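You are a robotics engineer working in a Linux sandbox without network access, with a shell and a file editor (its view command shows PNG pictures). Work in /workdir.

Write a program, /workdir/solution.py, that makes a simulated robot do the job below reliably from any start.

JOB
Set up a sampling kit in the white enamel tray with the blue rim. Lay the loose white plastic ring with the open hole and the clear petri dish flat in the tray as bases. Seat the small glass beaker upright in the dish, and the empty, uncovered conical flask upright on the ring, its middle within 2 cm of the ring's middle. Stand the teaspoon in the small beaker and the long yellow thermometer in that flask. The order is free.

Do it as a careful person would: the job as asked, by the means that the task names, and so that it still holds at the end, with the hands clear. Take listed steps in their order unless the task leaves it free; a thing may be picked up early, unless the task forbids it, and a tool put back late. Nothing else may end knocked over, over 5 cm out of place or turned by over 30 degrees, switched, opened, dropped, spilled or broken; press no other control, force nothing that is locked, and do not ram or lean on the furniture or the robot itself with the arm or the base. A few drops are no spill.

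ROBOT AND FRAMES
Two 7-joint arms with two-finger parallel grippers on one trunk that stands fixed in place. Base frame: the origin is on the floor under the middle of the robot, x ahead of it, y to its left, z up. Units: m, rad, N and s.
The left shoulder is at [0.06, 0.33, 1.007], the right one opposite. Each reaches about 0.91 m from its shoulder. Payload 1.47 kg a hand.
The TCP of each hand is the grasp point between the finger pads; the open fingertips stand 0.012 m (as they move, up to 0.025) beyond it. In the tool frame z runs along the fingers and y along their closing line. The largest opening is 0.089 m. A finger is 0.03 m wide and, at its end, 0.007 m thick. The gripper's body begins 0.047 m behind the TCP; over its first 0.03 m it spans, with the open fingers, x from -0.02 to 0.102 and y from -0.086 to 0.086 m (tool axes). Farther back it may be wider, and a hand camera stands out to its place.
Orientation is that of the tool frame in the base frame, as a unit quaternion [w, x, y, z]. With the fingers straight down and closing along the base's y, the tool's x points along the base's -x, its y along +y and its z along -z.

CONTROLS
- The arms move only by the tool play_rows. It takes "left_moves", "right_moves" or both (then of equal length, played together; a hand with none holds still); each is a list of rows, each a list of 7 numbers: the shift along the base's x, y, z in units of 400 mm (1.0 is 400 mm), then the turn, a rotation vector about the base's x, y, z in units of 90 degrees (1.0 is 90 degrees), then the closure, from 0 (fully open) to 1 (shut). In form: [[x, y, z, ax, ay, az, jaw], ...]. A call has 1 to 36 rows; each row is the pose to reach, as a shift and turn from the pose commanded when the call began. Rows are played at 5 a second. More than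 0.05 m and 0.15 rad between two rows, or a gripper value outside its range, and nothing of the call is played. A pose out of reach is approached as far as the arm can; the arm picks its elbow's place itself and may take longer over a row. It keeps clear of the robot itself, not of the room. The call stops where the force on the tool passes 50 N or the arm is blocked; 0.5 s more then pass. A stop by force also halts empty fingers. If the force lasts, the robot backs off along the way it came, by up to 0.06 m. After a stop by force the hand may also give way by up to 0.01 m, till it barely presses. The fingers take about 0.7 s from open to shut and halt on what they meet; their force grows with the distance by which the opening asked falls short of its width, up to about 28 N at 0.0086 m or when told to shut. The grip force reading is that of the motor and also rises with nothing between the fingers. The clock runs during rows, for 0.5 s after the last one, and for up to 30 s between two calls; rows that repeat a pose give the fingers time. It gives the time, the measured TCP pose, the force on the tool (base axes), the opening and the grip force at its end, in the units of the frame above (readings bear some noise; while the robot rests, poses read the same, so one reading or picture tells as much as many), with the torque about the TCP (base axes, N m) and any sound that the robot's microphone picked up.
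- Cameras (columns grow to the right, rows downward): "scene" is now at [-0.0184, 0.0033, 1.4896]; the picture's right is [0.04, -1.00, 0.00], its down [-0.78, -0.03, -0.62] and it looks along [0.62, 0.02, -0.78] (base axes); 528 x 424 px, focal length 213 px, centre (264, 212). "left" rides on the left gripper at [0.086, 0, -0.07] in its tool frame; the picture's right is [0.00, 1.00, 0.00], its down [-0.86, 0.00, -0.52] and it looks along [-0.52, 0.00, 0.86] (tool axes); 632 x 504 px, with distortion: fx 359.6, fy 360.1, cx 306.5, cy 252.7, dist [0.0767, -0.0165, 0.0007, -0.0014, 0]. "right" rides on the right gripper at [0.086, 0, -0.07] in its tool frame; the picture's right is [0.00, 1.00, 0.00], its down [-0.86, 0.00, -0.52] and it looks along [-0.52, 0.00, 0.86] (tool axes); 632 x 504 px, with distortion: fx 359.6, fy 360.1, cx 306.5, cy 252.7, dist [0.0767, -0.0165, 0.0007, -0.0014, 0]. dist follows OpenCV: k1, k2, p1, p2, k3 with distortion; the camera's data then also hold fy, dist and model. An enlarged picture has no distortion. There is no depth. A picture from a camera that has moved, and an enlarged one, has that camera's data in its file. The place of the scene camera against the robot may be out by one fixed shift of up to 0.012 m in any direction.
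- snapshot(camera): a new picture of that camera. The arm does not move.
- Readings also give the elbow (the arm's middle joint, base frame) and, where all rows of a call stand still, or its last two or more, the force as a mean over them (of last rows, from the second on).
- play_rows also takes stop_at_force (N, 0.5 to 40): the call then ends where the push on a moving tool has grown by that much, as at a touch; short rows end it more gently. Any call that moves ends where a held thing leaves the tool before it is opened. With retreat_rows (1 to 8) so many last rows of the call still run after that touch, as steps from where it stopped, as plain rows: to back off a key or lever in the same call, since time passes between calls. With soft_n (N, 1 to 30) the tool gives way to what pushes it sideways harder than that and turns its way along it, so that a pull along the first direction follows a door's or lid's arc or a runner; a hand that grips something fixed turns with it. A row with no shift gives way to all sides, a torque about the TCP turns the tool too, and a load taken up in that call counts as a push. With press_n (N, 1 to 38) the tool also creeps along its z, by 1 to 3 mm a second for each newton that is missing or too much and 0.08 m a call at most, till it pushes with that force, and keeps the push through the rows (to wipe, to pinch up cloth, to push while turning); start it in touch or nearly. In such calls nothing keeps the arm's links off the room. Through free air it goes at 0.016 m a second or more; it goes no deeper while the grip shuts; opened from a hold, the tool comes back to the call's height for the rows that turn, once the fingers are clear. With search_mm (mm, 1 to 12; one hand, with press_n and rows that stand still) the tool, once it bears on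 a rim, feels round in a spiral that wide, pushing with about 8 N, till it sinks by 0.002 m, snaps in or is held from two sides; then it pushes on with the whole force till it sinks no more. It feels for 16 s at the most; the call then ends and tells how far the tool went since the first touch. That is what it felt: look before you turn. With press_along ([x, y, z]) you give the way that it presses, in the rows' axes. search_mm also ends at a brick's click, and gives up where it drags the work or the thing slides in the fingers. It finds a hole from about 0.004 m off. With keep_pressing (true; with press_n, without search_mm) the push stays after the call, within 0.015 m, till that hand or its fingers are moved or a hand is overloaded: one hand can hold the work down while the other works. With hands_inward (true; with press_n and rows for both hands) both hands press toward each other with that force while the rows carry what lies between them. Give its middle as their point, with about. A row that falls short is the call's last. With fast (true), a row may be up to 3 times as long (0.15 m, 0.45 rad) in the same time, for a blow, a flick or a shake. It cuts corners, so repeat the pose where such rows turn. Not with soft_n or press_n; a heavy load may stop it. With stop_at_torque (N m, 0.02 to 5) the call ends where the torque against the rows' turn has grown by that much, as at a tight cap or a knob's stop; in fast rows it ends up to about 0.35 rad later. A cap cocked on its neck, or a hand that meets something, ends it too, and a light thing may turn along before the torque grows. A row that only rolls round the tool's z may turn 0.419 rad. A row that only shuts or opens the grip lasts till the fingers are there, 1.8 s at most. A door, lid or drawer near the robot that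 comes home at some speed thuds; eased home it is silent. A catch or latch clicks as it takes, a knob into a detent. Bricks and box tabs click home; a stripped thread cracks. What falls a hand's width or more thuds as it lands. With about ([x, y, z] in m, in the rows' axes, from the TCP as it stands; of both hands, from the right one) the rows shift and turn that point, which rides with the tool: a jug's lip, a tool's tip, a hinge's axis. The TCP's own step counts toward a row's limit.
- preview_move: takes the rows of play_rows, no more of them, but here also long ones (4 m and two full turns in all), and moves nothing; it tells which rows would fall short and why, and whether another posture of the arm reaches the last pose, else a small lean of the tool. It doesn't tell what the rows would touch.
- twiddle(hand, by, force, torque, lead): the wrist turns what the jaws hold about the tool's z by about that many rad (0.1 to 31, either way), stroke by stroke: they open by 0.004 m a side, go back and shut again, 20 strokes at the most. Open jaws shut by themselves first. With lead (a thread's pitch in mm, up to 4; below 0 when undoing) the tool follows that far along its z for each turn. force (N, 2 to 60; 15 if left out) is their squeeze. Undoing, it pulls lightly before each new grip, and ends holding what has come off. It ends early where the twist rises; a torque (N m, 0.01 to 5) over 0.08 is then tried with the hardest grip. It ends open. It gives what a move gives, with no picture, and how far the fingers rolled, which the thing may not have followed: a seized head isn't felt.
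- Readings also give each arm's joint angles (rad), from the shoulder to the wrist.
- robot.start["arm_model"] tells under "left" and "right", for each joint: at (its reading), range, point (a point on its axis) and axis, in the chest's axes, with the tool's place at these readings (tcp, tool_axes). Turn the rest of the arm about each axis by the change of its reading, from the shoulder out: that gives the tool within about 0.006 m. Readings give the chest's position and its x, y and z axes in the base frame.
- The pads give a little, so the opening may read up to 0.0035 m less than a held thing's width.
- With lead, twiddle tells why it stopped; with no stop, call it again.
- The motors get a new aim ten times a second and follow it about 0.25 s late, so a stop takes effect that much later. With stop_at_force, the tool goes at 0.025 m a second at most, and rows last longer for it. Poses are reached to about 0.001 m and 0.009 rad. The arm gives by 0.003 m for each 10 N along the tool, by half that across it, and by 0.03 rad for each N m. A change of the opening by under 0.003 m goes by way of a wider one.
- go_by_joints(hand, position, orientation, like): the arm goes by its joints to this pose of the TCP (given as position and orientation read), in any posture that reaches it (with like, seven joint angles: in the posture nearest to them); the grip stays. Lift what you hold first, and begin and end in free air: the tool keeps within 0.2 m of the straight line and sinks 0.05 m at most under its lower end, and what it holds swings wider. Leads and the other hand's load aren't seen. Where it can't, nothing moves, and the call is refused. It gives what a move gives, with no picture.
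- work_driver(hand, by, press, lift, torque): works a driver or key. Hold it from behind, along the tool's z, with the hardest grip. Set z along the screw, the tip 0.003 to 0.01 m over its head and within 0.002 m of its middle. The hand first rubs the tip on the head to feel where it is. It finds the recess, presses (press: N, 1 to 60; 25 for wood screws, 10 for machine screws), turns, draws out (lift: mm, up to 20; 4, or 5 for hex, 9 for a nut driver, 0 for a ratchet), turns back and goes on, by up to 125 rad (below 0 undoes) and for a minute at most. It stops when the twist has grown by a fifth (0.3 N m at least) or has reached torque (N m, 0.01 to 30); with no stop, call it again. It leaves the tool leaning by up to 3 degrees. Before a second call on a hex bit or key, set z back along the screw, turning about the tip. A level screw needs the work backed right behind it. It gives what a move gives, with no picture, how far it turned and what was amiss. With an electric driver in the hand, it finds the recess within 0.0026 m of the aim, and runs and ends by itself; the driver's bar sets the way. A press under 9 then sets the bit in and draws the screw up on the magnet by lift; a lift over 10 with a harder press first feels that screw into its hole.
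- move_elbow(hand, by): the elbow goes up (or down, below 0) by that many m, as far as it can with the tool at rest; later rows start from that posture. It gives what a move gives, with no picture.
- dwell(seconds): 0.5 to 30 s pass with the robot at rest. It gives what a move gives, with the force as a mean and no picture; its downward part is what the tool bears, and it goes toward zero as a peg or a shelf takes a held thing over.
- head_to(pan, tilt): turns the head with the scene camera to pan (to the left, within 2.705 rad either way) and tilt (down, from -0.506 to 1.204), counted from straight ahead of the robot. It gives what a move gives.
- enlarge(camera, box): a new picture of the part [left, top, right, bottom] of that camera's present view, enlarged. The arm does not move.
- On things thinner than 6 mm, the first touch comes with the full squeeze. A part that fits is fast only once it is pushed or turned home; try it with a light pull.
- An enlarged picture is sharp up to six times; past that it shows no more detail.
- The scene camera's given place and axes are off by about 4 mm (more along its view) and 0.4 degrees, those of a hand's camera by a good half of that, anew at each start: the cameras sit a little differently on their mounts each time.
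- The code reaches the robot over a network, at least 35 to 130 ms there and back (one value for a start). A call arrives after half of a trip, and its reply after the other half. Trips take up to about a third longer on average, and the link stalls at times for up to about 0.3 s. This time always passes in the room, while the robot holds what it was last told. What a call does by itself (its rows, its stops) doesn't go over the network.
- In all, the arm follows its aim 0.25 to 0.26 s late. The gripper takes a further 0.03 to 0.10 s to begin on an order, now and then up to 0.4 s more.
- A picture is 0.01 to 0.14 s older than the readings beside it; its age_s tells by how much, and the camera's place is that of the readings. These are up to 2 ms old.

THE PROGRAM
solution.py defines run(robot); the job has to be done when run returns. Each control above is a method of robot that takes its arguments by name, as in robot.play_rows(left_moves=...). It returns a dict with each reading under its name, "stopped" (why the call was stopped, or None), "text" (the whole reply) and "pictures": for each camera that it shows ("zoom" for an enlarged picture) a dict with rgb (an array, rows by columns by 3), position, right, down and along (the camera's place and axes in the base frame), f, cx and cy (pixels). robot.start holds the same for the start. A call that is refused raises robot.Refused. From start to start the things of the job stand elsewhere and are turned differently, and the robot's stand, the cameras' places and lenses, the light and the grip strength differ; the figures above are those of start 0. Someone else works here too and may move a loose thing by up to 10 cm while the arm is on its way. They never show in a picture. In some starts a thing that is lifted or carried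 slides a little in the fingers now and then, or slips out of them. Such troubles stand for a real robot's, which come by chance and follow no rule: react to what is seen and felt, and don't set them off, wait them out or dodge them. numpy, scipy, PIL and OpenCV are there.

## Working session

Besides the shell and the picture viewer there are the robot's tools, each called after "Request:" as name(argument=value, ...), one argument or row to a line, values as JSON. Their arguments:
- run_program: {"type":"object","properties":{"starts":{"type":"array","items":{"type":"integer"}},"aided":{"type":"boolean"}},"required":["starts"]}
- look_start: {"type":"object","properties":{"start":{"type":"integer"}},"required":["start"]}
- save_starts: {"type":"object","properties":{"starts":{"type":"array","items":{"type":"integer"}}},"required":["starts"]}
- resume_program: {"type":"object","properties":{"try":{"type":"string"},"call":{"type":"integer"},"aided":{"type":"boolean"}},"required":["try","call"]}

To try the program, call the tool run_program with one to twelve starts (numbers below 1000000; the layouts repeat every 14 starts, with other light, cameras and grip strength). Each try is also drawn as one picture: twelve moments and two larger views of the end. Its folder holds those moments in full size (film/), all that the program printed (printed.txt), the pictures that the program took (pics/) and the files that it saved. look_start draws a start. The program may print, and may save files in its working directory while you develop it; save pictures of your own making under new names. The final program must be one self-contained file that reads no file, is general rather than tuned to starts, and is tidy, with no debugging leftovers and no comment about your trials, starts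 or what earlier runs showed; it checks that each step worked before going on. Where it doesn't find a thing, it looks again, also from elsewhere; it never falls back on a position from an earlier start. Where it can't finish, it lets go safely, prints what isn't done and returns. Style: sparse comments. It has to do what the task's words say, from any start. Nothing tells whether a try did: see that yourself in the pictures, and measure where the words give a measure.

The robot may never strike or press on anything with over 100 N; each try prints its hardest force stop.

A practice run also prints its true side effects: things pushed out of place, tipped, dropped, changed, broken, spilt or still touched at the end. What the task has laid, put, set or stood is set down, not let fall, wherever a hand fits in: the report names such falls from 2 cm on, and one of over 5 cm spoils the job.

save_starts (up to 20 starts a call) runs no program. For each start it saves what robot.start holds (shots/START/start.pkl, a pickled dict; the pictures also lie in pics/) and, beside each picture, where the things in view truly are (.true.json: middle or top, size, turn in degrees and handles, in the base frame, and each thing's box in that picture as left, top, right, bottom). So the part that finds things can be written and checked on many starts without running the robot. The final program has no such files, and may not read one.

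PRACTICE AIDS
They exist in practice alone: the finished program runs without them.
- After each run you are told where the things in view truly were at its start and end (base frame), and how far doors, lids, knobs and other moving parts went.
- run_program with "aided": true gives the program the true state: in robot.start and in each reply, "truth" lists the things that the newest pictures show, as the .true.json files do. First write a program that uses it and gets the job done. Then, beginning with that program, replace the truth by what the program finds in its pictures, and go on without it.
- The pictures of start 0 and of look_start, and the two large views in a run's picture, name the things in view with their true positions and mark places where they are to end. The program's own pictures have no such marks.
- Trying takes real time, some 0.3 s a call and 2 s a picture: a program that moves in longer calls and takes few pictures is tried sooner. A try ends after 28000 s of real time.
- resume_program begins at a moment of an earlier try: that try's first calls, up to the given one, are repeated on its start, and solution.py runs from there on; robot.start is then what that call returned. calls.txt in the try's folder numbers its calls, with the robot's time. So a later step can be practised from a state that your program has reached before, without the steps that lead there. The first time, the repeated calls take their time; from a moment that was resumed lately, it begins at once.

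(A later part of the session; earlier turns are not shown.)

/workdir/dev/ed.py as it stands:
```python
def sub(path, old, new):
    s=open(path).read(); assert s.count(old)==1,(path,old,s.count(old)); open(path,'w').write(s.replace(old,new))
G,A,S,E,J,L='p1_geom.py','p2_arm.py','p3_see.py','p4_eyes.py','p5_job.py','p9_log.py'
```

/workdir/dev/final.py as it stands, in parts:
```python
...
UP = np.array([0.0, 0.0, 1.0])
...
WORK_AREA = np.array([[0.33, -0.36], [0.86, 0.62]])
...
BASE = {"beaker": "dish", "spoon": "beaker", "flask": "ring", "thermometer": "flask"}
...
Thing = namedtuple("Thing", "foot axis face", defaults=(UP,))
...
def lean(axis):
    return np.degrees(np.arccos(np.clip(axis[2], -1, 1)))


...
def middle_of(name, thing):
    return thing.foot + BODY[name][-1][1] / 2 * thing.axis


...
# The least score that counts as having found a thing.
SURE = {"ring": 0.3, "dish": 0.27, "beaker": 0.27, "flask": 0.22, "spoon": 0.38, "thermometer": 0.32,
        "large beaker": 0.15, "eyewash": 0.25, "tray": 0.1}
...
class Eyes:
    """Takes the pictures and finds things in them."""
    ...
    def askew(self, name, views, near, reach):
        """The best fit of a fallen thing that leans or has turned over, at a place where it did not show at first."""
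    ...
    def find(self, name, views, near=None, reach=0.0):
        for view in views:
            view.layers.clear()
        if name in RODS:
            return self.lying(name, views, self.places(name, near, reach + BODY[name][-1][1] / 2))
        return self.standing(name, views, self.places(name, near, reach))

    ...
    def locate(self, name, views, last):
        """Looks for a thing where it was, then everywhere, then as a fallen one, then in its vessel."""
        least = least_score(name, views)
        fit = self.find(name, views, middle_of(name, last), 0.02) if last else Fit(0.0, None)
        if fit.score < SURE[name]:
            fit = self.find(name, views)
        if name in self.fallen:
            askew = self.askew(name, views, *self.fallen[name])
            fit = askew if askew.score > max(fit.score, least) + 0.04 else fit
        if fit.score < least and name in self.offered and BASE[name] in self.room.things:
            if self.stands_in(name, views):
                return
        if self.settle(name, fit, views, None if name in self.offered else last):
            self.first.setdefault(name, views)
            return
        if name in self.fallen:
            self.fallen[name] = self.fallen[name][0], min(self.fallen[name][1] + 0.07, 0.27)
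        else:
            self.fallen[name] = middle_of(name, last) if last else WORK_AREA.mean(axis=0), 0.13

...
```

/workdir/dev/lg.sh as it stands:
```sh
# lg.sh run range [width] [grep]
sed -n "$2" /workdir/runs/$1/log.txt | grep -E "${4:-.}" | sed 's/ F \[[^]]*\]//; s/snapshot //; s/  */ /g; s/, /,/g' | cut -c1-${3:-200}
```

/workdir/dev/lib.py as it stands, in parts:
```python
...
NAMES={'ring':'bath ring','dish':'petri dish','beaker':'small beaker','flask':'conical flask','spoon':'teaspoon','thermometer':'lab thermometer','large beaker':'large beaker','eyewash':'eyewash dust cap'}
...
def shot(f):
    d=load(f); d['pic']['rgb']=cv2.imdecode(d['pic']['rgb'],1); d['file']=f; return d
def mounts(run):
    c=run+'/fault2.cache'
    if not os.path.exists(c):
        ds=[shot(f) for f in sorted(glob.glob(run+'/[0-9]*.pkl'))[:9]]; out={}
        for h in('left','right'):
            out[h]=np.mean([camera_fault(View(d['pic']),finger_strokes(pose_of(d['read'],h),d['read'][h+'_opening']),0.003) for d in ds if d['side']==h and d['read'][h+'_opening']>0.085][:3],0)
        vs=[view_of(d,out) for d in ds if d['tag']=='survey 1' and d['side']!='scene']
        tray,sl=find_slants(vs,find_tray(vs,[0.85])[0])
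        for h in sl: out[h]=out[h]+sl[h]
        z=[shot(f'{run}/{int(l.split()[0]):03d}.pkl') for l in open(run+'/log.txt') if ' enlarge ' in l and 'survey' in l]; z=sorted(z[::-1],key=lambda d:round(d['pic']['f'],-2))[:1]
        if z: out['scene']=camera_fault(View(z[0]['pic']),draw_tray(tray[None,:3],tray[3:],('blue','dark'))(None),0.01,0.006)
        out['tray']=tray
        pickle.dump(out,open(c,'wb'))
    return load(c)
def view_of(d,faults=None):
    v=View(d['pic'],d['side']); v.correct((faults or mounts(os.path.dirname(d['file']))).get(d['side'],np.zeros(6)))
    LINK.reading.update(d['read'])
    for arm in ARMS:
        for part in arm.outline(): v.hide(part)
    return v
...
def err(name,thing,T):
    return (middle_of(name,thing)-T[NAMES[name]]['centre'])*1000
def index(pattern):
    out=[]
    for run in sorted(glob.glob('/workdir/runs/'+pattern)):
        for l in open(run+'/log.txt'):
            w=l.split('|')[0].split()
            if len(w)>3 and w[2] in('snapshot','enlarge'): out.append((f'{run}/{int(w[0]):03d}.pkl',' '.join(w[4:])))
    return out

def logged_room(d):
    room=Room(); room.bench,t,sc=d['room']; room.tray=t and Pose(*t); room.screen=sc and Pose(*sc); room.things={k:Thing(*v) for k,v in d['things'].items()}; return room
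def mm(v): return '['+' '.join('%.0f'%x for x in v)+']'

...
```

```bash
cd /workdir/dev; sh lg.sh 023_start53 '60,150p' 170 'beaker|TROUBLE'; echo; sh lg.sh 023_start60 '60,200p' 170 'beaker|TROUBLE' | head -20
```

```text
 plan beaker left yaw -90 tilt 60 n 1 2.3s
42 128.7 left ready beaker | 
 find beaker 0.62 [ 0.456 -0.207 0.897] lean 0 err [-2,-1,-1] 0.5s
 settle beaker True stayed 0.62 err [-2,-1,-1] 0.1s
45 134.1 left at beaker | 
 still_there beaker True stayed 0.53 err [-2,-1,-1] 0.2s
46 136.2 l 3 [0.4559,-0.1997,0.9171] open 0.0701 ['beaker [0.456,-0.207,0.898] y131 t0 z0.85']
47 138.4 l 8 [0.456,-0.2,0.9955] open 0.0701 ['beaker [0.456,-0.207,0.976] y131 t0 z0.928']
48 141.4 l 12 [0.4439,0.067,0.9963] open 0.0888 ['ring [0.403,-0.062,0.856] y179 t0 z0.85','beaker [0.549,-0.144,0.887] y-83 t88 z0.831']
TROUBLE forced drop of beaker
49 142.7 l 3 [0.4444,0.0668,0.9962] open 0.0888 ['beaker [0.544,-0.17,0.887] y-72 t88 z0.841']
 find beaker 0.01 [ 0.451 -0.186 0.897] lean 0 err [-93,-16,10] 1.0s
 find beaker 0.29 [0.858 0.274 0.897] lean 0 err [314,444,10] 6.2s
 askew beaker 0.17 [ 0.335 -0.022 0.908] lean 116 err [-209,148,21] 52.1s
 settle beaker True stayed -0.03 err [314,444,10] 0.3s
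 check_beaker lean 0.0 0.0s
 plan beaker NONE 0.1s
 plan beaker NONE 0.1s
 plan beaker NONE 0.1s
 plan beaker NONE 0.1s
TROUBLE no arm can bring the beaker to its place
 find beaker 0.24 [0.86 0.274 0.897] lean 0 err [316,444,10] 1.0s
 find beaker 0.27 [0.417 0.311 0.901] lean 0 err [-127,481,14] 5.9s
 askew beaker 0.22 [ 0.366 -0.042 0.905] lean 5 err [-178,128,18] 50.6s
 settle beaker True stayed 0.24 err [316,444,10] 0.4s
 check_beaker lean 0.0 0.0s
 plan beaker NONE 0.1s
 plan beaker NONE 0.1s
 plan beaker NONE 0.1s
 plan beaker NONE 0.1s
TROUBLE no arm can bring the beaker to its place

 plan beaker left yaw -105 tilt 60 n 1 2.2s
43 126.9 left ready beaker | 
 find beaker 0.66 [ 0.383 -0.254 0.897] lean 0 err [-2,1,-1] 0.4s
 settle beaker True stayed 0.66 err [-2,1,-1] 0.0s
46 132.6 left at beaker | 
 still_there beaker True stayed 0.52 err [-2,1,-1] 0.2s
48 137.2 l 8 [0.3853,-0.2469,0.9952] open 0.0691 ['beaker [0.383,-0.255,0.977] y-136 t0 z0.928']
49 140.5 l 13 [0.4133,0.0485,0.9973] open 0.0879 ['beaker [0.194,-0.073,0.205] y-110 t86 z0.155']
TROUBLE forced drop of beaker
50 141.7 l 3 [0.4133,0.0481,0.9973] open 0.0879 ['heard: thud'] ['beaker [0.163,-0.337,0.037] y-108 t88 z-0.003']
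51 144.0 l 9 [0.417,0.0876,1.0658] open 0.0879 ['beaker [-0.399,-0.921,0.037] y23 t88 z-0.019']
52 148.2 l 18 [0.3687,0.4992,1.2164] open 0.0879 ['beaker [-1.383,-0.698,0.037] y-41 t88 z-0.016']
53 150.4 l 8 [0.3565,0.2354,1.2304] open 0.0879 ['beaker [-1.376,-0.703,0.036] y-47 t88 z-0.011']
 find beaker 0.12 [ 0.372 -0.276 0.897] lean 0 err [1748,427,861] 0.9s
 find beaker 0.30 [0.427 0.267 0.901] lean 0 err [1803,970,865] 6.4s
 askew beaker 0.18 [0.37 0.004 0.911] lean 11 err [1746,707,875] 45.1s
 settle beaker True stayed 0.04 err [1803,970,865] 0.3s
 check_beaker lean 0.0 3.3s
TROUBLE forced drop of flask
 find beaker 0.25 [0.425 0.27 0.901] lean 0 err [1801,973,865] 1.4s
```

```bash
cd /workdir/dev; export OMP_NUM_THREADS=1; cat t58.py; cat > t68.py <<'E'
from lib import *
import itertools
# true scores in surveys, and the best chance score with the true place left out
for run in sorted(r for p in sys.argv[1:] for r in glob.glob('/workdir/runs/'+p)):
    run=os.path.basename(run); idx=[(f,t) for f,t in index(run) if t.startswith('survey')]
    groups=[(tag,[f for f,_ in g]) for tag,g in itertools.groupby(idx,key=lambda x:x[1])]
    out=[]
    for tag,fs in (groups[0],groups[-1]):
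        ds=[shot(f) for f in fs]
        if tag=='survey 1': ds=[d for d in ds if d['side']!='scene']+ds[-1:]
        T=ds[-1]['truth']; vs=[view_of(d) for d in ds]; room=logged_room(shot(groups[-1][1][-1])); room.things={}; eyes=Eyes(None,room,[])
        for name in ('ring','dish','beaker','flask'):
            c=np.array(T[NAMES[name]]['centre'])
            if name in BASE and tag!='survey 1': room.things[BASE[name]]=Thing(np.array(T[NAMES[BASE[name]]]['centre'])-[0,0,0.007],UP)
            out.append('%.2f'%eyes.find(name,vs,c,0.02).score); room.things={}
        out.append('|')
    print(run,*out,flush=True)
E
(python t68.py '021_start5*' '020_start*' > o1.txt & python t68.py '021_start6*' '019_start*' > o2.txt; wait); cat o1.txt o2.txt
```

```text
from lib import *
R={}
for run in sys.argv[1:]:
  for run in sorted(glob.glob('/workdir/runs/'+run)):
    m=mounts(run); run=os.path.basename(run)
    ds=[shot(f) for f,t in index(run) if t=='survey 1']; T=ds[-1]['truth']; ds=[d for d in ds if d['side']!='scene']+ds[-1:]
    vs=[view_of(d) for d in ds]; tray=m['tray']
    c=np.r_[(T['enamel tray'].get('centre') or T['enamel tray']['top'])[:2],0.85]
    o=''
    for n in ORDER:
        th=true_thing(n,T[NAMES[n]])
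        f=refine(n,vs,th,LEVEL if n not in RODS else loose(n)); e=err(n,f.thing,T); o+=' %s %.2f %s'%(n[:2],f.score,mm(e[:2]))
        R.setdefault(n,[]).append((f.score,np.hypot(*e[:2])))
    R.setdefault('tray',[]).append((match(vs,draw_tray(tray[None,:3],tray[3:]))[0],np.linalg.norm(tray[:3]-c)*1000))
    print(run[-2:],mm((tray[:3]-c)*1000),mm(m['scene']*1000),'%.2f'%match(vs[-1:],draw_tray(tray[None,:3],tray[3:]))[0],o,flush=True)
for k,v in R.items(): v=np.array(v); print(k,'score min %.2f mean %.2f err mean %.1f max %.1f'%(v[:,0].min(),v[:,0].mean(),v[:,1].mean(),v[:,1].max()))
020_start28 0.64 0.59 0.50 0.44 | 0.52 0.26 0.48 0.39 |
021_start53 0.61 0.65 0.45 0.40 | 0.56 0.32 0.51 0.46 |
021_start54 0.62 0.59 0.44 0.42 | 0.58 0.22 0.53 0.39 |
021_start55 0.68 0.54 0.52 0.41 | 0.60 0.28 0.54 0.47 |
021_start56 0.64 0.62 0.55 0.47 | 0.58 0.26 0.52 0.47 |
021_start57 0.64 0.55 0.49 0.32 | 0.59 0.30 0.51 0.45 |
021_start58 0.70 0.63 0.48 0.35 | 0.60 0.32 0.55 0.47 |
021_start59 0.58 0.60 0.46 0.36 | 0.55 0.26 0.53 0.42 |
019_start49 0.67 0.61 0.47 0.37 | 0.58 0.28 0.51 0.45 |
019_start50 0.62 0.61 0.44 0.44 | 0.58 0.24 0.56 0.45 |
019_start51 0.62 0.65 0.55 0.48 | 0.57 0.29 0.53 0.46 |
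019_start52 0.62 0.58 0.54 0.37 | 0.53 0.24 0.53 0.42 |
021_start60 0.63 0.63 0.45 0.42 | 0.53 0.35 0.63 0.46 |
021_start61 0.67 0.59 0.44 0.45 | 0.58 0.29 0.54 0.47 |
021_start62 0.59 0.63 0.52 0.40 | 0.56 0.28 0.53 0.41 |
021_start63 0.68 0.62 0.46 0.34 | 0.61 0.31 0.55 0.48 |
021_start64 0.61 0.61 0.44 0.43 | 0.61 0.29 0.58 0.06 |
```

```bash
cd /workdir/runs; for r in 019* 020* 021* 023_start59 023_start57; do echo -n "$r: "; tac $r/log.txt | grep -m3 -E "(find|settle) dish" | tac | sed 's/ *find dish//; s/ lean 0//; s/\[[ 0-9.-]*\] err//; s/ [0-9.]*s$//; s/ *settle dish//' | tr '\n' '|'; echo; done
```

```text
019_start49:  True stayed 0.29 err [1, 3, 0]| 0.28  [0, 1, 0]| True stayed 0.28 err [0, 1, 0]|
019_start50:  0.26  [1, 0, 0]| 0.26  [1, 0, 0]| True stayed 0.26 err [1, 0, 0]|
019_start51:  True stayed 0.26 err [2, 3, 0]| 0.29  [-1, 0, 0]| True stayed 0.29 err [-1, 0, 0]|
019_start52:  True stayed 0.28 err [8, 6, -2]| 0.27  [2, 1, -2]| True stayed 0.24 err [2, 1, -2]|
020_start28:  True stayed 0.31 err [3, 1, -2]| 0.27  [1, 1, -2]| True stayed 0.27 err [1, 1, -2]|
021_start53:  True stayed 0.35 err [3, 0, 0]| 0.30  [3, 0, 0]| True stayed 0.30 err [3, 0, 0]|
021_start54:  0.22  [2, 0, 0]| 0.22  [2, -1, 0]| True stayed 0.22 err [2, 0, 0]|
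021_start55:  True stayed 0.31 err [1, 3, -2]| 0.29  [1, 3, -2]| True stayed 0.29 err [1, 3, -2]|
021_start56:  0.26  [2, 0, -3]| 0.26  [1, 0, -3]| True stayed 0.26 err [0, -1, -3]|
021_start57:  True stayed 0.29 err [2, 1, -1]| 0.29  [0, 1, -1]| True stayed 0.29 err [0, 1, -1]|
021_start58:  True stayed 0.26 err [4, 1, 0]| 0.30  [3, -1, 0]| True stayed 0.30 err [3, -1, 0]|
021_start59:  0.26  [0, -1, -1]| 0.26  [0, -1, -1]| True stayed 0.26 err [0, -1, -1]|
021_start60:  True stayed 0.36 err [1, 2, 0]| 0.35  [1, 2, 0]| True stayed 0.35 err [1, 2, 0]|
021_start61:  True stayed 0.25 err [0, 1, -1]| 0.28  [-2, 0, -1]| True stayed 0.28 err [-2, 0, -1]|
021_start62:  True stayed 0.29 err [3, 1, -3]| 0.28  [1, 1, -3]| True stayed 0.28 err [1, 1, -3]|
021_start63:  True stayed 0.25 err [4, 1, -1]| 0.30  [2, 0, -1]| True stayed 0.30 err [2, 0, -1]|
021_start64:  0.26  [0, 0, 1]| 0.26  [0, 0, 1]| True stayed 0.26 err [0, 0, 1]|
023_start59:  True stayed 0.29 err [4, 3, -1]| 0.27  [0, -1, -1]| True stayed 0.27 err [0, -1, -1]|
023_start57:  True stayed 0.30 err [0, 0, -2]| 0.29  [0, 0, -2]| True stayed 0.29 err [0, 0, -2]|
```

```bash
cd /workdir/runs; for n in beaker flask; do echo $n find; cat 018*/log.txt 019*/log.txt 020*/log.txt 021*/log.txt | grep -E "^ +find $n" | awk '{print $3}' | sort -n | awk '{a[NR]=$1} END{for(i=1;i<=30;i++) printf "%s ",a[i]; print "n",NR}'; echo $n stayed;  cat 018*/log.txt 019*/log.txt 020*/log.txt 021*/log.txt | grep -E "^ +(settle|still_there) $n" | awk '$5>0{print $5}' | sort -n | awk '{a[NR]=$1} END{for(i=1;i<=30;i++) printf "%s ",a[i]; print "n",NR}'; done; grep -E "^ +find beaker 0.[0-3]" 018*/log.txt 019*/log.txt 020*/log.txt 021*/log.txt | head -20
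```

```text
beaker find
0.41 0.42 0.42 0.44 0.44 0.44 0.46 0.46 0.47 0.47 0.48 0.48 0.48 0.49 0.49 0.50 0.50 0.50 0.50 0.50 0.50 0.50 0.50 0.50 0.50 0.50 0.50 0.50 0.51 0.51 n 163
beaker stayed
0.38 0.39 0.41 0.46 0.46 0.47 0.47 0.48 0.48 0.48 0.48 0.48 0.48 0.49 0.49 0.49 0.49 0.50 0.50 0.50 0.50 0.50 0.50 0.50 0.50 0.50 0.50 0.50 0.50 0.51 n 162
flask find
0.04 0.09 0.12 0.13 0.14 0.14 0.14 0.14 0.15 0.16 0.24 0.26 0.28 0.28 0.29 0.30 0.33 0.33 0.34 0.34 0.36 0.36 0.36 0.36 0.37 0.37 0.37 0.37 0.37 0.37 n 151
flask stayed
0.02 0.13 0.16 0.16 0.19 0.26 0.27 0.28 0.30 0.34 0.36 0.36 0.36 0.36 0.37 0.37 0.37 0.37 0.37 0.37 0.37 0.37 0.37 0.38 0.38 0.38 0.39 0.39 0.39 0.39 n 144
```

```bash
cd /workdir/dev; export OMP_NUM_THREADS=1; python - <<'E'
from ed import *
sub(E,'"dish": 0.27, "beaker": 0.27,','"dish": 0.27, "beaker": 0.34,')
sub(E,'''        if name in self.fallen:
            self.fallen[name] = self.fallen[name][0], min(self.fallen[name][1] + 0.07, 0.27)
        else:
            self.fallen[name] = middle_of(name, last) if last else WORK_AREA.mean(axis=0), 0.13
''','''        near, reach = self.fallen.get(name, (middle_of(name, last) if last else WORK_AREA.mean(axis=0), 0))
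        self.fallen[name] = near, 2 * reach if 0.1 < reach < 0.5 else 0.13
''')
E
cat > t69.py <<'E'
from lib import *
import itertools,resource
run='023_start53'; idx=[(f,t) for f,t in index(run) if t.startswith('survey')]
groups=[(tag,[f for f,_ in g]) for tag,g in itertools.groupby(idx,key=lambda x:x[1])]
ds=[shot(f) for f in groups[2][1]]; T=ds[-1]['truth']; vs=[view_of(d) for d in ds]
old=[shot(f) for f in groups[0][1]]; first=[view_of(d) for d in [d for d in old if d['side']!='scene']+old[-1:]]
room=logged_room(ds[-1]); room.things.pop('beaker',None); eyes=Eyes(None,room,[]); eyes.first['beaker']=first
t0=time.process_time(); f=eyes.askew('beaker',vs,np.array([0.444,0.067,0.9]),float(sys.argv[1]))
print(sys.argv[1],'%.2f'%f.score,mm(err('beaker',f.thing,T)),lean(f.thing.axis),'%.0fs'%(time.process_time()-t0),resource.getrusage(0).ru_maxrss/1e3,'MB')
E
(python t69.py 0.26 > o1.txt & python t69.py 0.52 > o2.txt; wait); cat o1.txt o2.txt; free -m
```

```text
0.26 0.32 [-126 486 14] 6.739041665986838 124s 290.496 MB
0.52 0.34 [-3 4 8] 90.41860899016903 249s 382.204 MB
               total        used        free      shared  buff/cache   available
Mem:            3987         375        3462          13         396        3611
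Swap:              0           0           0
```

```bash
cd /workdir/dev; export OMP_NUM_THREADS=1; sh build.sh; mkdir -p v19; cp p1_geom.py p2_arm.py p3_see.py p4_eyes.py p5_job.py final.py v19/
```

```text
(no output)
```

Request:
run_program(
  starts=[65,66,67,68,69,70,71,72,73,74,75,76],
  aided=true,
)

```text
start 65: the program ran to its end; ended at 408 s after 179 calls; force stops 0; side effects: none; picture: runs/024_start65/film.png
truly, at the start (base frame, m): bath ring middle [0.468, 0.003, 0.856], turned -1.0 degrees; enamel tray top [0.551, 0.292, 0.853], turned 180.0 degrees; petri dish middle [0.631, 0.021, 0.857], turned 104.0 degrees; small beaker middle [0.446, -0.217, 0.898], turned 65.0 degrees; conical flask middle [0.607, -0.13, 0.922], turned -5.0 degrees; teaspoon middle [0.498, 0.172, 0.861], turned 180.0 degrees; lab thermometer middle [0.64, 0.297, 0.859], turned -90.0 degrees; enamel tray middle [0.551, 0.292, 0.868], turned 180.0 degrees; paper cover middle [0.574, -0.475, 1.009], turned -157.0 degrees
truly, at the end (base frame, m): bath ring middle [0.516, 0.212, 0.86], turned 1.0 degrees; enamel tray top [0.551, 0.292, 0.853], turned 180.0 degrees; petri dish middle [0.516, 0.403, 0.861], turned 120.0 degrees; small beaker middle [0.517, 0.404, 0.906], turned 95.0 degrees; conical flask middle [0.517, 0.215, 0.939], turned 85.0 degrees; teaspoon middle [0.523, 0.396, 0.922], turned 119.0 degrees; lab thermometer middle [0.521, 0.204, 1.02], turned -67.0 degrees; paper cover middle [0.454, -0.554, 1.013], turned -177.0 degrees; paper cover middle [0.574, -0.475, 1.009], turned -157.0 degrees; paper cover middle [0.571, -0.605, 1.009], turned -156.0 degrees; large wort flask middle [0.454, -0.554, 0.938], turned -177.0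 degrees; paper cover middle [0.572, -0.72, 1.01], turned -177.0 degrees; large water flask middle [0.574, -0.475, 0.938], turned -157.0 degrees; large water flask middle [0.571, -0.605, 0.938], turned -156.0 degrees; paper cover middle [0.677, -0.475, 0.98], turned -177.0 degrees; large wort flask middle [0.572, -0.72, 0.938], turned -177.0 degrees
truly, parts that move: eyewash dust cap turns from 0 (shut) to 110 (open) degrees: -0 at the start, -0 to -0 on the way, -0 at the end; eyewash lever turns from 0 (shut) to 16 (open) degrees: 0 at the start, 0 to 0 on the way, 0 at the end; soap pump slides from 0 (shut) to 13 (open) mm: -0 at the start, -0 to -0 on the way, -0 at the end; right tap knob turns from 0 (shut) to 120 (open) degrees: 0 at the start, 0 to 0 on the way, 0 at the end; tools drawer slides from 0 (shut) to 360 (open) mm: 0 at the start, 0 to 0 on the way, 0 at the end; first bench drawer slides from 0 (shut) to 360 (open) mm: 68 at the start, 68 to 68 on the way, 68 at the end
calls 179 cpu 145

start 66: the program ran to its end; ended at 452 s after 180 calls; force stops 0; side effects: none; picture: runs/024_start66/film.png
truly, at the start (base frame, m): bath ring middle [0.426, -0.01, 0.856], turned 180.0 degrees; enamel tray top [0.487, 0.265, 0.853], turned 180.0 degrees; petri dish middle [0.577, -0.035, 0.857], turned 84.0 degrees; small beaker middle [0.455, -0.164, 0.898], turned 100.0 degrees; conical flask middle [0.66, -0.165, 0.922], turned 162.0 degrees; teaspoon middle [0.434, 0.145, 0.861], turned 180.0 degrees; lab thermometer middle [0.576, 0.27, 0.859], turned -90.0 degrees
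truly, at the end (base frame, m): bath ring middle [0.452, 0.185, 0.86], turned -179.0 degrees; enamel tray top [0.487, 0.265, 0.853], turned 180.0 degrees; petri dish middle [0.452, 0.375, 0.861], turned 56.0 degrees; small beaker middle [0.452, 0.377, 0.906], turned 116.0 degrees; conical flask middle [0.45, 0.186, 0.939], turned -48.0 degrees; teaspoon middle [0.464, 0.357, 0.929], turned 108.0 degrees; lab thermometer middle [0.448, 0.176, 1.02], turned -94.0 degrees; paper cover middle [0.454, -0.504, 1.013], turned -177.0 degrees; paper cover middle [0.571, -0.555, 1.009], turned -156.0 degrees; paper cover middle [0.574, -0.425, 1.009], turned -157.0 degrees; large wort flask middle [0.454, -0.504, 0.938], turned -177.0 degrees; paper cover middle [0.572, -0.67, 1.01], turned -177.0 degrees; large water flask middle [0.571, -0.555, 0.938], turned -156.0 degrees; large water flask middle [0.574, -0.425, 0.938], turned -157.0 degrees; paper cover middle [0.677, -0.425, 0.98], turned -177.0 degrees; large wort flask middle [0.572, -0.67, 0.938], turned -177.0 degrees
truly, parts that move: eyewash dust cap turns from 0 (shut) to 110 (open) degrees: -0 at the start, -0 to -0 on the way, -0 at the end; eyewash lever turns from 0 (shut) to 16 (open) degrees: 0 at the start, 0 to 0 on the way, 0 at the end; tools drawer slides from 0 (shut) to 360 (open) mm: 0 at the start, 0 to 0 on the way, 0 at the end; first bench drawer slides from 0 (shut) to 360 (open) mm: 68 at the start, 68 to 68 on the way, 68 at the end
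calls 180 cpu 159

start 67: the program ran to its end; ended at 423 s after 178 calls; force stops 0; side effects: none; picture: runs/024_start67/film.png
truly, at the start (base frame, m): bath ring middle [0.404, -0.06, 0.856], turned 180.0 degrees; enamel tray top [0.465, 0.215, 0.853], turned 180.0 degrees; petri dish middle [0.564, -0.06, 0.857], turned 180.0 degrees; small beaker middle [0.458, -0.206, 0.898], turned 131.0 degrees; conical flask middle [0.634, -0.186, 0.922], turned 169.0 degrees; teaspoon middle [0.412, 0.095, 0.861], turned 180.0 degrees; lab thermometer middle [0.554, 0.22, 0.859], turned -90.0 degrees; paper cover middle [0.524, -0.475, 1.009], turned -157.0 degrees; paper cover middle [0.404, -0.554, 1.013], turned -177.0 degrees; enamel tray middle [0.465, 0.215, 0.868], turned 180.0 degrees; paper cover middle [0.627, -0.475, 0.98], turned -177.0 degrees; large water flask middle [0.524, -0.475, 0.938], turned -157.0 degrees; paper cover middle [0.521, -0.605, 1.009], turned -156.0 degrees; eyewash dust cap middle [0.757, -0.105, 1.102], turned to -0.0 degrees (shut 0.0, open 110.0); large wort flask middle [0.404, -0.554, 0.938], turned -177.0 degrees; measuring cylinder middle [0.753, -0.38, 1.026], turned -138.0 degrees
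truly, at the end (base frame, m): bath ring middle [0.43, 0.134, 0.86], turned -166.0 degrees; enamel tray top [0.465, 0.215, 0.853], turned 180.0 degrees; petri dish middle [0.429, 0.325, 0.861], turned -136.0 degrees; small beaker middle [0.429, 0.324, 0.906], turned 131.0 degrees; conical flask middle [0.431, 0.136, 0.939], turned -82.0 degrees; teaspoon middle [0.431, 0.315, 0.923], turned 120.0 degrees; lab thermometer middle [0.432, 0.125, 1.02], turned -83.0 degrees; paper cover middle [0.404, -0.554, 1.013], turned -177.0 degrees; paper cover middle [0.524, -0.475, 1.009], turned -157.0 degrees; paper cover middle [0.521, -0.605, 1.009], turned -156.0 degrees; large wort flask middle [0.404, -0.554, 0.938], turned -177.0 degrees; paper cover middle [0.522, -0.72, 1.01], turned -177.0 degrees; large water flask middle [0.524, -0.475, 0.938], turned -157.0 degrees; paper cover middle [0.627, -0.475, 0.98], turned -177.0 degrees; large water flask middle [0.521, -0.605, 0.938], turned -156.0 degrees; large wort flask middle [0.522, -0.72, 0.938], turned -177.0 degrees
truly, parts that move: eyewash dust cap turns from 0 (shut) to 110 (open) degrees: -0 at the start, -0 to -0 on the way, -0 at the end; eyewash lever turns from 0 (shut) to 16 (open) degrees: 0 at the start, 0 to 0 on the way, 0 at the end; tools drawer slides from 0 (shut) to 360 (open) mm: 0 at the start, 0 to 0 on the way, 0 at the end; first bench drawer slides from 0 (shut) to 360 (open) mm: 68 at the start, 68 to 68 on the way, 68 at the end
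calls 178 cpu 158

start 68: the program ran to its end; ended at 448 s after 185 calls; force stops 0; side effects: none; picture: runs/024_start68/film.png
truly, at the start (base frame, m): bath ring middle [0.44, -0.011, 0.856], turned 180.0 degrees; enamel tray top [0.501, 0.264, 0.853], turned 180.0 degrees; petri dish middle [0.6, 0.011, 0.857], turned 177.0 degrees; small beaker middle [0.526, -0.249, 0.898], turned -137.0 degrees; conical flask middle [0.671, -0.13, 0.922], turned 154.0 degrees; teaspoon middle [0.448, 0.144, 0.861], turned 180.0 degrees; lab thermometer middle [0.59, 0.269, 0.859], turned -90.0 degrees; eyewash dust cap middle [0.757, -0.155, 1.102], turned to -0.0 degrees (shut 0.0, open 110.0)
truly, at the end (base frame, m): bath ring middle [0.465, 0.185, 0.86], turned -180.0 degrees; enamel tray top [0.501, 0.264, 0.853], turned 180.0 degrees; petri dish middle [0.464, 0.373, 0.861], turned 165.0 degrees; small beaker middle [0.464, 0.374, 0.906], turned -122.0 degrees; conical flask middle [0.466, 0.186, 0.939], turned -161.0 degrees; teaspoon middle [0.477, 0.356, 0.929], turned 124.0 degrees; lab thermometer middle [0.467, 0.176, 1.02], turned -90.0 degrees; paper cover middle [0.404, -0.604, 1.013], turned -177.0 degrees; paper cover middle [0.524, -0.525, 1.009], turned -157.0 degrees; paper cover middle [0.521, -0.655, 1.009], turned -156.0 degrees; large wort flask middle [0.404, -0.604, 0.938], turned -177.0 degrees; large water flask middle [0.524, -0.525, 0.938], turned -157.0 degrees; paper cover middle [0.627, -0.525, 0.98], turned -177.0 degrees; paper cover middle [0.522, -0.77, 1.01], turned -177.0 degrees; large water flask middle [0.521, -0.655, 0.938], turned -156.0 degrees; small water flask middle [0.627, -0.525, 0.921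], turned -177.0 degrees
truly, parts that move: eyewash dust cap turns from 0 (shut) to 110 (open) degrees: -0 at the start, -0 to -0 on the way, -0 at the end; eyewash lever turns from 0 (shut) to 16 (open) degrees: 0 at the start, 0 to 0 on the way, 0 at the end; right tap knob turns from 0 (shut) to 120 (open) degrees: 0 at the start, 0 to 0 on the way, 0 at the end; tools drawer slides from 0 (shut) to 360 (open) mm: 0 at the start, 0 to 0 on the way, 0 at the end; first bench drawer slides from 0 (shut) to 360 (open) mm: 68 at the start, 68 to 68 on the way, 68 at the end; gooseneck tap knob turns from 0 (shut) to 120 (open) degrees: 0 at the start, 0 to 0 on the way, 0 at the end
calls 185 cpu 161

start 69: the program ran to its end; ended at 488 s after 224 calls; force stops 0; side effects: none; picture: runs/024_start69/film.png
truly, at the start (base frame, m): bath ring middle [0.49, -0.035, 0.856], turned 180.0 degrees; enamel tray top [0.551, 0.24, 0.853], turned 180.0 degrees; petri dish middle [0.537, -0.187, 0.857], turned 78.0 degrees; small beaker middle [0.419, -0.217, 0.898], turned -51.0 degrees; conical flask middle [0.723, -0.173, 0.922], turned -166.0 degrees; teaspoon middle [0.498, 0.12, 0.861], turned 180.0 degrees; lab thermometer middle [0.64, 0.245, 0.859], turned -90.0 degrees; enamel tray middle [0.551, 0.24, 0.868], turned 180.0 degrees; paper cover middle [0.574, -0.475, 1.009], turned -157.0 degrees
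truly, at the end (base frame, m): bath ring middle [0.517, 0.161, 0.86], turned -178.0 degrees; enamel tray top [0.551, 0.24, 0.853], turned 180.0 degrees; petri dish middle [0.515, 0.349, 0.861], turned 34.0 degrees; small beaker middle [0.516, 0.349, 0.906], turned -35.0 degrees; conical flask middle [0.516, 0.161, 0.939], turned -62.0 degrees; teaspoon middle [0.521, 0.341, 0.922], turned 125.0 degrees; lab thermometer middle [0.519, 0.15, 1.02], turned -76.0 degrees; paper cover middle [0.454, -0.554, 1.013], turned -177.0 degrees; paper cover middle [0.574, -0.475, 1.009], turned -157.0 degrees; paper cover middle [0.571, -0.605, 1.009], turned -156.0 degrees; large wort flask middle [0.454, -0.554, 0.938], turned -177.0 degrees; paper cover middle [0.572, -0.72, 1.01], turned -177.0 degrees; large water flask middle [0.574, -0.475, 0.938], turned -157.0 degrees; large water flask middle [0.571, -0.605, 0.938], turned -156.0 degrees; paper cover middle [0.677, -0.475, 0.98], turned -177.0 degrees; large wort flask middle [0.572, -0.72, 0.938], turned -177.0 degrees
truly, parts that move: eyewash dust cap turns from 0 (shut) to 110 (open) degrees: -0 at the start, -0 to -0 on the way, -0 at the end; eyewash lever turns from 0 (shut) to 16 (open) degrees: 0 at the start, 0 to 0 on the way, 0 at the end; tools drawer slides from 0 (shut) to 360 (open) mm: 0 at the start, 0 to 0 on the way, 0 at the end; first bench drawer slides from 0 (shut) to 360 (open) mm: 68 at the start, 68 to 68 on the way, 68 at the end
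calls 224 cpu 180

start 70: the program ran to its end; ended at 412 s after 178 calls; force stops 0; side effects: none; picture: runs/024_start70/film.png
truly, at the start (base frame, m): bath ring middle [0.44, -0.015, 0.856], turned 180.0 degrees; enamel tray top [0.501, 0.26, 0.853], turned 180.0 degrees; petri dish middle [0.575, -0.007, 0.857], turned -166.0 degrees; small beaker middle [0.444, -0.201, 0.898], turned 83.0 degrees; conical flask middle [0.688, -0.168, 0.922], turned -115.0 degrees; teaspoon middle [0.448, 0.14, 0.861], turned 180.0 degrees; lab thermometer middle [0.59, 0.265, 0.859], turned -90.0 degrees
truly, at the end (base frame, m): bath ring middle [0.465, 0.179, 0.86], turned -179.0 degrees; enamel tray top [0.501, 0.26, 0.853], turned 180.0 degrees; petri dish middle [0.467, 0.37, 0.861], turned -167.0 degrees; small beaker middle [0.468, 0.371, 0.906], turned 97.0 degrees; conical flask middle [0.465, 0.179, 0.939], turned -129.0 degrees; teaspoon middle [0.472, 0.362, 0.922], turned 129.0 degrees; lab thermometer middle [0.466, 0.169, 1.02], turned -83.0 degrees; paper cover middle [0.404, -0.604, 1.013], turned -177.0 degrees; paper cover middle [0.524, -0.525, 1.009], turned -157.0 degrees; paper cover middle [0.521, -0.655, 1.009], turned -156.0 degrees; large wort flask middle [0.404, -0.604, 0.938], turned -177.0 degrees; large water flask middle [0.524, -0.525, 0.938], turned -157.0 degrees; paper cover middle [0.627, -0.525, 0.98], turned -177.0 degrees; paper cover middle [0.522, -0.77, 1.01], turned -177.0 degrees; large water flask middle [0.521, -0.655, 0.938], turned -156.0 degrees; small water flask middle [0.627, -0.525, 0.921], turned -177.0 degrees
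truly, parts that move: eyewash dust cap turns from 0 (shut) to 110 (open) degrees: -0 at the start, -0 to -0 on the way, -0 at the end; eyewash lever turns from 0 (shut) to 16 (open) degrees: 0 at the start, 0 to 0 on the way, 0 at the end; right tap knob turns from 0 (shut) to 120 (open) degrees: 0 at the start, 0 to 0 on the way, 0 at the end; tools drawer slides from 0 (shut) to 360 (open) mm: 0 at the start, 0 to 0 on the way, 0 at the end; first bench drawer slides from 0 (shut) to 360 (open) mm: 68 at the start, 68 to 68 on the way, 68 at the end; gooseneck tap knob turns from 0 (shut) to 120 (open) degrees: 0 at the start, 0 to 0 on the way, 0 at the end
calls 178 cpu 160

start 71: the program ran to its end; ended at 476 s after 193 calls; force stops 0; side effects: none; picture: runs/024_start71/film.png
truly, at the start (base frame, m): bath ring middle [0.429, -0.065, 0.856], turned 177.0 degrees; enamel tray top [0.551, 0.315, 0.853], turned -180.0 degrees; petri dish middle [0.584, -0.184, 0.857], turned 76.0 degrees; small beaker middle [0.414, -0.233, 0.898], turned 179.0 degrees; conical flask middle [0.705, -0.233, 0.922], turned -164.0 degrees; teaspoon middle [0.498, 0.195, 0.861], turned -180.0 degrees; lab thermometer middle [0.64, 0.32, 0.859], turned -90.0 degrees
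truly, at the end (base frame, m): bath ring middle [0.514, 0.235, 0.86], turned 177.0 degrees; enamel tray top [0.551, 0.315, 0.853], turned 180.0 degrees; petri dish middle [0.515, 0.426, 0.861], turned 16.0 degrees; small beaker middle [0.515, 0.427, 0.906], turned -151.0 degrees; conical flask middle [0.516, 0.238, 0.939], turned -57.0 degrees; teaspoon middle [0.532, 0.411, 0.93], turned 113.0 degrees; lab thermometer middle [0.52, 0.228, 1.02], turned -70.0 degrees; paper cover middle [0.455, -0.604, 1.013], turned -177.0 degrees; paper cover middle [0.574, -0.525, 1.009], turned -157.0 degrees; paper cover middle [0.571, -0.655, 1.009], turned -155.0 degrees; large wort flask middle [0.455, -0.604, 0.938], turned -177.0 degrees; large water flask middle [0.574, -0.525, 0.938], turned -157.0 degrees; paper cover middle [0.572, -0.77, 1.01], turned -177.0 degrees; large water flask middle [0.571, -0.655, 0.938], turned -155.0 degrees; small water flask middle [0.677, -0.525, 0.921], turned -177.0 degrees; enamel tray middle [0.551, 0.315, 0.868], turned 180.0 degrees
truly, parts that move: eyewash dust cap turns from 0 (shut) to 110 (open) degrees: -0 at the start, -0 to -0 on the way, -0 at the end; eyewash lever turns from 0 (shut) to 16 (open) degrees: 0 at the start, 0 to 0 on the way, 0 at the end; first bench drawer slides from 0 (shut) to 360 (open) mm: 68 at the start, 68 to 68 on the way, 68 at the end; tools drawer slides from 0 (shut) to 360 (open) mm: 0 at the start, 0 to 0 on the way, 0 at the end; gooseneck tap knob turns from 0 (shut) to 120 (open) degrees: 0 at the start, 0 to 0 on the way, 0 at the end; right tap knob turns from 0 (shut) to 120 (open) degrees: 0 at the start, 0 to 0 on the way, 0 at the end
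calls 193 cpu 168

start 72: the program ran to its end; ended at 575 s after 234 calls; force stops 0; side effects: none; picture: runs/024_start72/film.png
truly, at the start (base frame, m): bath ring middle [0.44, -0.071, 0.856], turned 180.0 degrees; enamel tray top [0.501, 0.204, 0.853], turned 180.0 degrees; petri dish middle [0.583, -0.062, 0.857], turned -82.0 degrees; small beaker middle [0.535, -0.244, 0.898], turned 97.0 degrees; conical flask middle [0.653, -0.221, 0.922], turned 107.0 degrees; teaspoon middle [0.448, 0.084, 0.861], turned 180.0 degrees; lab thermometer middle [0.59, 0.209, 0.859], turned -90.0 degrees; eyewash dust cap middle [0.757, -0.155, 1.102], turned to -0.0 degrees (shut 0.0, open 110.0); paper cover middle [0.524, -0.525, 1.009], turned -157.0 degrees
truly, at the end (base frame, m): bath ring middle [0.467, 0.123, 0.86], turned -160.0 degrees; enamel tray top [0.501, 0.204, 0.853], turned 180.0 degrees; petri dish middle [0.466, 0.316, 0.861], turned -72.0 degrees; small beaker middle [0.467, 0.316, 0.906], turned 108.0 degrees; conical flask middle [0.47, 0.127, 0.939], turned -148.0 degrees; teaspoon middle [0.47, 0.308, 0.922], turned 111.0 degrees; lab thermometer middle [0.47, 0.116, 1.014], turned -89.0 degrees; paper cover middle [0.404, -0.604, 1.013], turned -177.0 degrees; paper cover middle [0.524, -0.525, 1.009], turned -157.0 degrees; paper cover middle [0.521, -0.655, 1.009], turned -156.0 degrees; large wort flask middle [0.404, -0.604, 0.938], turned -177.0 degrees; large water flask middle [0.524, -0.525, 0.938], turned -157.0 degrees; paper cover middle [0.627, -0.525, 0.98], turned -177.0 degrees; paper cover middle [0.522, -0.77, 1.01], turned -177.0 degrees; large water flask middle [0.521, -0.655, 0.938],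 turned -156.0 degrees; small water flask middle [0.627, -0.525, 0.921], turned -177.0 degrees
truly, parts that move: eyewash dust cap turns from 0 (shut) to 110 (open) degrees: -0 at the start, -0 to -0 on the way, -0 at the end; eyewash lever turns from 0 (shut) to 16 (open) degrees: 0 at the start, 0 to 0 on the way, 0 at the end; right tap knob turns from 0 (shut) to 120 (open) degrees: 0 at the start, 0 to 0 on the way, 0 at the end; soap pump slides from 0 (shut) to 13 (open) mm: -0 at the start, -0 to -0 on the way, -0 at the end; tools drawer slides from 0 (shut) to 360 (open) mm: 0 at the start, 0 to 0 on the way, 0 at the end; first bench drawer slides from 0 (shut) to 360 (open) mm: 68 at the start, 68 to 68 on the way, 68 at the end
Looking again: the dish has slipped out
Looking again: the dish has slipped out
calls 234 cpu 281

start 73: the program ran to its end; ended at 467 s after 186 calls; force stops 0; side effects: none; picture: runs/024_start73/film.png
truly, at the start (base frame, m): bath ring middle [0.56, -0.168, 0.856], turned 85.0 degrees; enamel tray top [0.551, 0.3, 0.853], turned -180.0 degrees; petri dish middle [0.642, 0.025, 0.857], turned -67.0 degrees; small beaker middle [0.417, -0.256, 0.898], turned -104.0 degrees; conical flask middle [0.745, -0.205, 0.922], turned 109.0 degrees; teaspoon middle [0.498, 0.18, 0.861], turned -180.0 degrees; lab thermometer middle [0.64, 0.305, 0.859], turned -90.0 degrees
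truly, at the end (base frame, m): bath ring middle [0.515, 0.219, 0.86], turned 52.0 degrees; enamel tray top [0.551, 0.3, 0.853], turned 180.0 degrees; petri dish middle [0.518, 0.41, 0.861], turned -67.0 degrees; small beaker middle [0.519, 0.411, 0.906], turned -75.0 degrees; conical flask middle [0.523, 0.221, 0.939], turned -146.0 degrees; teaspoon middle [0.535, 0.395, 0.929], turned 126.0 degrees; lab thermometer middle [0.525, 0.211, 1.019], turned -72.0 degrees; paper cover middle [0.455, -0.604, 1.013], turned -177.0 degrees; paper cover middle [0.574, -0.525, 1.009], turned -157.0 degrees; paper cover middle [0.571, -0.655, 1.009], turned -155.0 degrees; large wort flask middle [0.455, -0.604, 0.938], turned -177.0 degrees; large water flask middle [0.574, -0.525, 0.938], turned -157.0 degrees; paper cover middle [0.572, -0.77, 1.01], turned -177.0 degrees; large water flask middle [0.571, -0.655, 0.938], turned -155.0 degrees; small water flask middle [0.677, -0.525, 0.921], turned -177.0 degrees; enamel tray middle [0.551, 0.3, 0.868], turned 180.0 degrees
truly, parts that move: eyewash dust cap turns from 0 (shut) to 110 (open) degrees: -0 at the start, -0 to -0 on the way, -0 at the end; eyewash lever turns from 0 (shut) to 16 (open) degrees: 0 at the start, 0 to 0 on the way, 0 at the end; soap pump slides from 0 (shut) to 13 (open) mm: -0 at the start, -0 to -0 on the way, -0 at the end; right tap knob turns from 0 (shut) to 120 (open) degrees: 0 at the start, 0 to 0 on the way, 0 at the end; tools drawer slides from 0 (shut) to 360 (open) mm: 0 at the start, 0 to 0 on the way, 0 at the end; first bench drawer slides from 0 (shut) to 360 (open) mm: 68 at the start, 68 to 68 on the way, 68 at the end; gooseneck tap knob turns from 0 (shut) to 120 (open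) degrees: 0 at the start, 0 to 0 on the way, 0 at the end
calls 186 cpu 157

start 74: the program ran to its end; ended at 455 s after 182 calls; force stops 0; side effects: none; picture: runs/024_start74/film.png
truly, at the start (base frame, m): bath ring middle [0.408, -0.11, 0.856], turned -180.0 degrees; enamel tray top [0.469, 0.165, 0.853], turned -180.0 degrees; petri dish middle [0.554, -0.115, 0.857], turned -164.0 degrees; small beaker middle [0.385, -0.255, 0.898], turned -136.0 degrees; conical flask middle [0.598, -0.256, 0.922], turned -70.0 degrees; teaspoon middle [0.416, 0.045, 0.861], turned -180.0 degrees; lab thermometer middle [0.558, 0.17, 0.859], turned -90.0 degrees; enamel tray middle [0.469, 0.165, 0.868], turned -180.0 degrees; eyewash dust cap middle [0.757, -0.155, 1.102], turned to -0.0 degrees (shut 0.0, open 110.0)
truly, at the end (base frame, m): bath ring middle [0.435, 0.085, 0.86], turned -165.0 degrees; enamel tray top [0.469, 0.165, 0.853], turned 180.0 degrees; petri dish middle [0.434, 0.275, 0.861], turned -176.0 degrees; small beaker middle [0.435, 0.277, 0.906], turned -120.0 degrees; conical flask middle [0.437, 0.086, 0.939], turned 35.0 degrees; teaspoon middle [0.439, 0.268, 0.922], turned 106.0 degrees; lab thermometer middle [0.438, 0.074, 1.019], turned -92.0 degrees; paper cover middle [0.405, -0.604, 1.013], turned -177.0 degrees; paper cover middle [0.524, -0.525, 1.009], turned -157.0 degrees; paper cover middle [0.521, -0.655, 1.009], turned -155.0 degrees; large wort flask middle [0.405, -0.604, 0.938], turned -177.0 degrees; large water flask middle [0.524, -0.525, 0.938], turned -157.0 degrees; paper cover middle [0.627, -0.525, 0.98], turned -177.0 degrees; paper cover middle [0.522, -0.77, 1.01], turned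 -177.0 degrees; large water flask middle [0.521, -0.655, 0.938], turned -155.0 degrees; small water flask middle [0.627, -0.525, 0.921], turned -177.0 degrees
truly, parts that move: eyewash dust cap turns from 0 (shut) to 110 (open) degrees: -0 at the start, -0 to -0 on the way, -0 at the end; eyewash lever turns from 0 (shut) to 16 (open) degrees: 0 at the start, 0 to 0 on the way, 0 at the end; soap pump slides from 0 (shut) to 13 (open) mm: -0 at the start, -0 to -0 on the way, -0 at the end; tools drawer slides from 0 (shut) to 360 (open) mm: 0 at the start, 0 to 0 on the way, 0 at the end; first bench drawer slides from 0 (shut) to 360 (open) mm: 68 at the start, 68 to 68 on the way, 68 at the end; right tap knob turns from 0 (shut) to 120 (open) degrees: 0 at the start, 0 to 0 on the way, 0 at the end
calls 182 cpu 159

start 75: the program ran to its end; ended at 475 s after 193 calls; force stops 0; side effects: none; picture: runs/024_start75/film.png
truly, at the start (base frame, m): bath ring middle [0.451, -0.06, 0.856], turned 180.0 degrees; enamel tray top [0.512, 0.215, 0.853], turned 180.0 degrees; petri dish middle [0.611, -0.06, 0.857], turned 180.0 degrees; small beaker middle [0.509, -0.218, 0.898], turned -56.0 degrees; conical flask middle [0.695, -0.178, 0.922], turned -102.0 degrees; teaspoon middle [0.459, 0.095, 0.861], turned 180.0 degrees; lab thermometer middle [0.601, 0.22, 0.859], turned -90.0 degrees
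truly, at the end (base frame, m): bath ring middle [0.477, 0.136, 0.86], turned -134.0 degrees; enamel tray top [0.512, 0.215, 0.853], turned 180.0 degrees; petri dish middle [0.476, 0.325, 0.861], turned -150.0 degrees; small beaker middle [0.477, 0.326, 0.906], turned -42.0 degrees; conical flask middle [0.477, 0.137, 0.939], turned -14.0 degrees; teaspoon middle [0.484, 0.305, 0.928], turned 107.0 degrees; lab thermometer middle [0.477, 0.126, 1.02], turned -87.0 degrees; paper cover middle [0.454, -0.554, 1.013], turned -177.0 degrees; paper cover middle [0.574, -0.475, 1.009], turned -157.0 degrees; paper cover middle [0.571, -0.605, 1.009], turned -156.0 degrees; large wort flask middle [0.454, -0.554, 0.938], turned -177.0 degrees; paper cover middle [0.572, -0.72, 1.01], turned -177.0 degrees; large water flask middle [0.574, -0.475, 0.938], turned -157.0 degrees; large water flask middle [0.571, -0.605, 0.938], turned -156.0 degrees; paper cover middle [0.677, -0.475, 0.98], turned -177.0 degrees; large wort flask middle [0.572, -0.72, 0.938], turned -177.0 degrees
truly, parts that move: eyewash dust cap turns from 0 (shut) to 110 (open) degrees: -0 at the start, -0 to -0 on the way, -0 at the end; eyewash lever turns from 0 (shut) to 16 (open) degrees: 0 at the start, 0 to 0 on the way, 0 at the end; tools drawer slides from 0 (shut) to 360 (open) mm: 0 at the start, 0 to 0 on the way, 0 at the end; first bench drawer slides from 0 (shut) to 360 (open) mm: 68 at the start, 68 to 68 on the way, 68 at the end; right tap knob turns from 0 (shut) to 120 (open) degrees: 0 at the start, 0 to 0 on the way, 0 at the end
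calls 193 cpu 176

start 76: the program ran to its end; ended at 451 s after 184 calls; force stops 0; side effects: none; picture: runs/024_start76/film.png
truly, at the start (base frame, m): bath ring middle [0.44, 0.046, 0.856], turned 180.0 degrees; enamel tray top [0.501, 0.321, 0.853], turned 180.0 degrees; petri dish middle [0.672, 0.004, 0.857], turned -13.0 degrees; small beaker middle [0.443, -0.164, 0.898], turned 71.0 degrees; conical flask middle [0.64, -0.157, 0.922], turned -74.0 degrees; teaspoon middle [0.448, 0.201, 0.861], turned 180.0 degrees; lab thermometer middle [0.59, 0.326, 0.859], turned -90.0 degrees; enamel tray middle [0.501, 0.321, 0.868], turned 180.0 degrees
truly, at the end (base frame, m): bath ring middle [0.467, 0.24, 0.86], turned -180.0 degrees; enamel tray top [0.501, 0.321, 0.853], turned 180.0 degrees; petri dish middle [0.466, 0.432, 0.861], turned 19.0 degrees; small beaker middle [0.466, 0.432, 0.906], turned 96.0 degrees; conical flask middle [0.469, 0.242, 0.939], turned 16.0 degrees; teaspoon middle [0.475, 0.412, 0.929], turned 139.0 degrees; lab thermometer middle [0.473, 0.232, 1.019], turned -63.0 degrees; paper cover middle [0.404, -0.504, 1.013], turned -177.0 degrees; paper cover middle [0.521, -0.555, 1.009], turned -156.0 degrees; paper cover middle [0.524, -0.425, 1.009], turned -157.0 degrees; paper cover middle [0.522, -0.67, 1.01], turned -177.0 degrees; large wort flask middle [0.404, -0.504, 0.938], turned -177.0 degrees; large water flask middle [0.521, -0.555, 0.938], turned -156.0 degrees; large water flask middle [0.524, -0.425, 0.938], turned -157.0 degrees; paper cover middle [0.627, -0.425, 0.98], turned -177.0 degrees; large wort flask middle [0.522, -0.67, 0.938], turned -177.0 degrees
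truly, parts that move: eyewash dust cap turns from 0 (shut) to 110 (open) degrees: -0 at the start, -0 to -0 on the way, -0 at the end; eyewash lever turns from 0 (shut) to 16 (open) degrees: 0 at the start, 0 to 0 on the way, 0 at the end; soap pump slides from 0 (shut) to 13 (open) mm: -0 at the start, -0 to -0 on the way, -0 at the end; right tap knob turns from 0 (shut) to 120 (open) degrees: 0 at the start, 0 to 0 on the way, 0 at the end; tools drawer slides from 0 (shut) to 360 (open) mm: 0 at the start, 0 to 0 on the way, 0 at the end; first bench drawer slides from 0 (shut) to 360 (open) mm: 68 at the start, 68 to 68 on the way, 68 at the end; gooseneck tap knob turns from 0 (shut) to 120 (open) degrees: 0 at the start, 0 to 0 on the way, 0 at the end
calls 184 cpu 154
```

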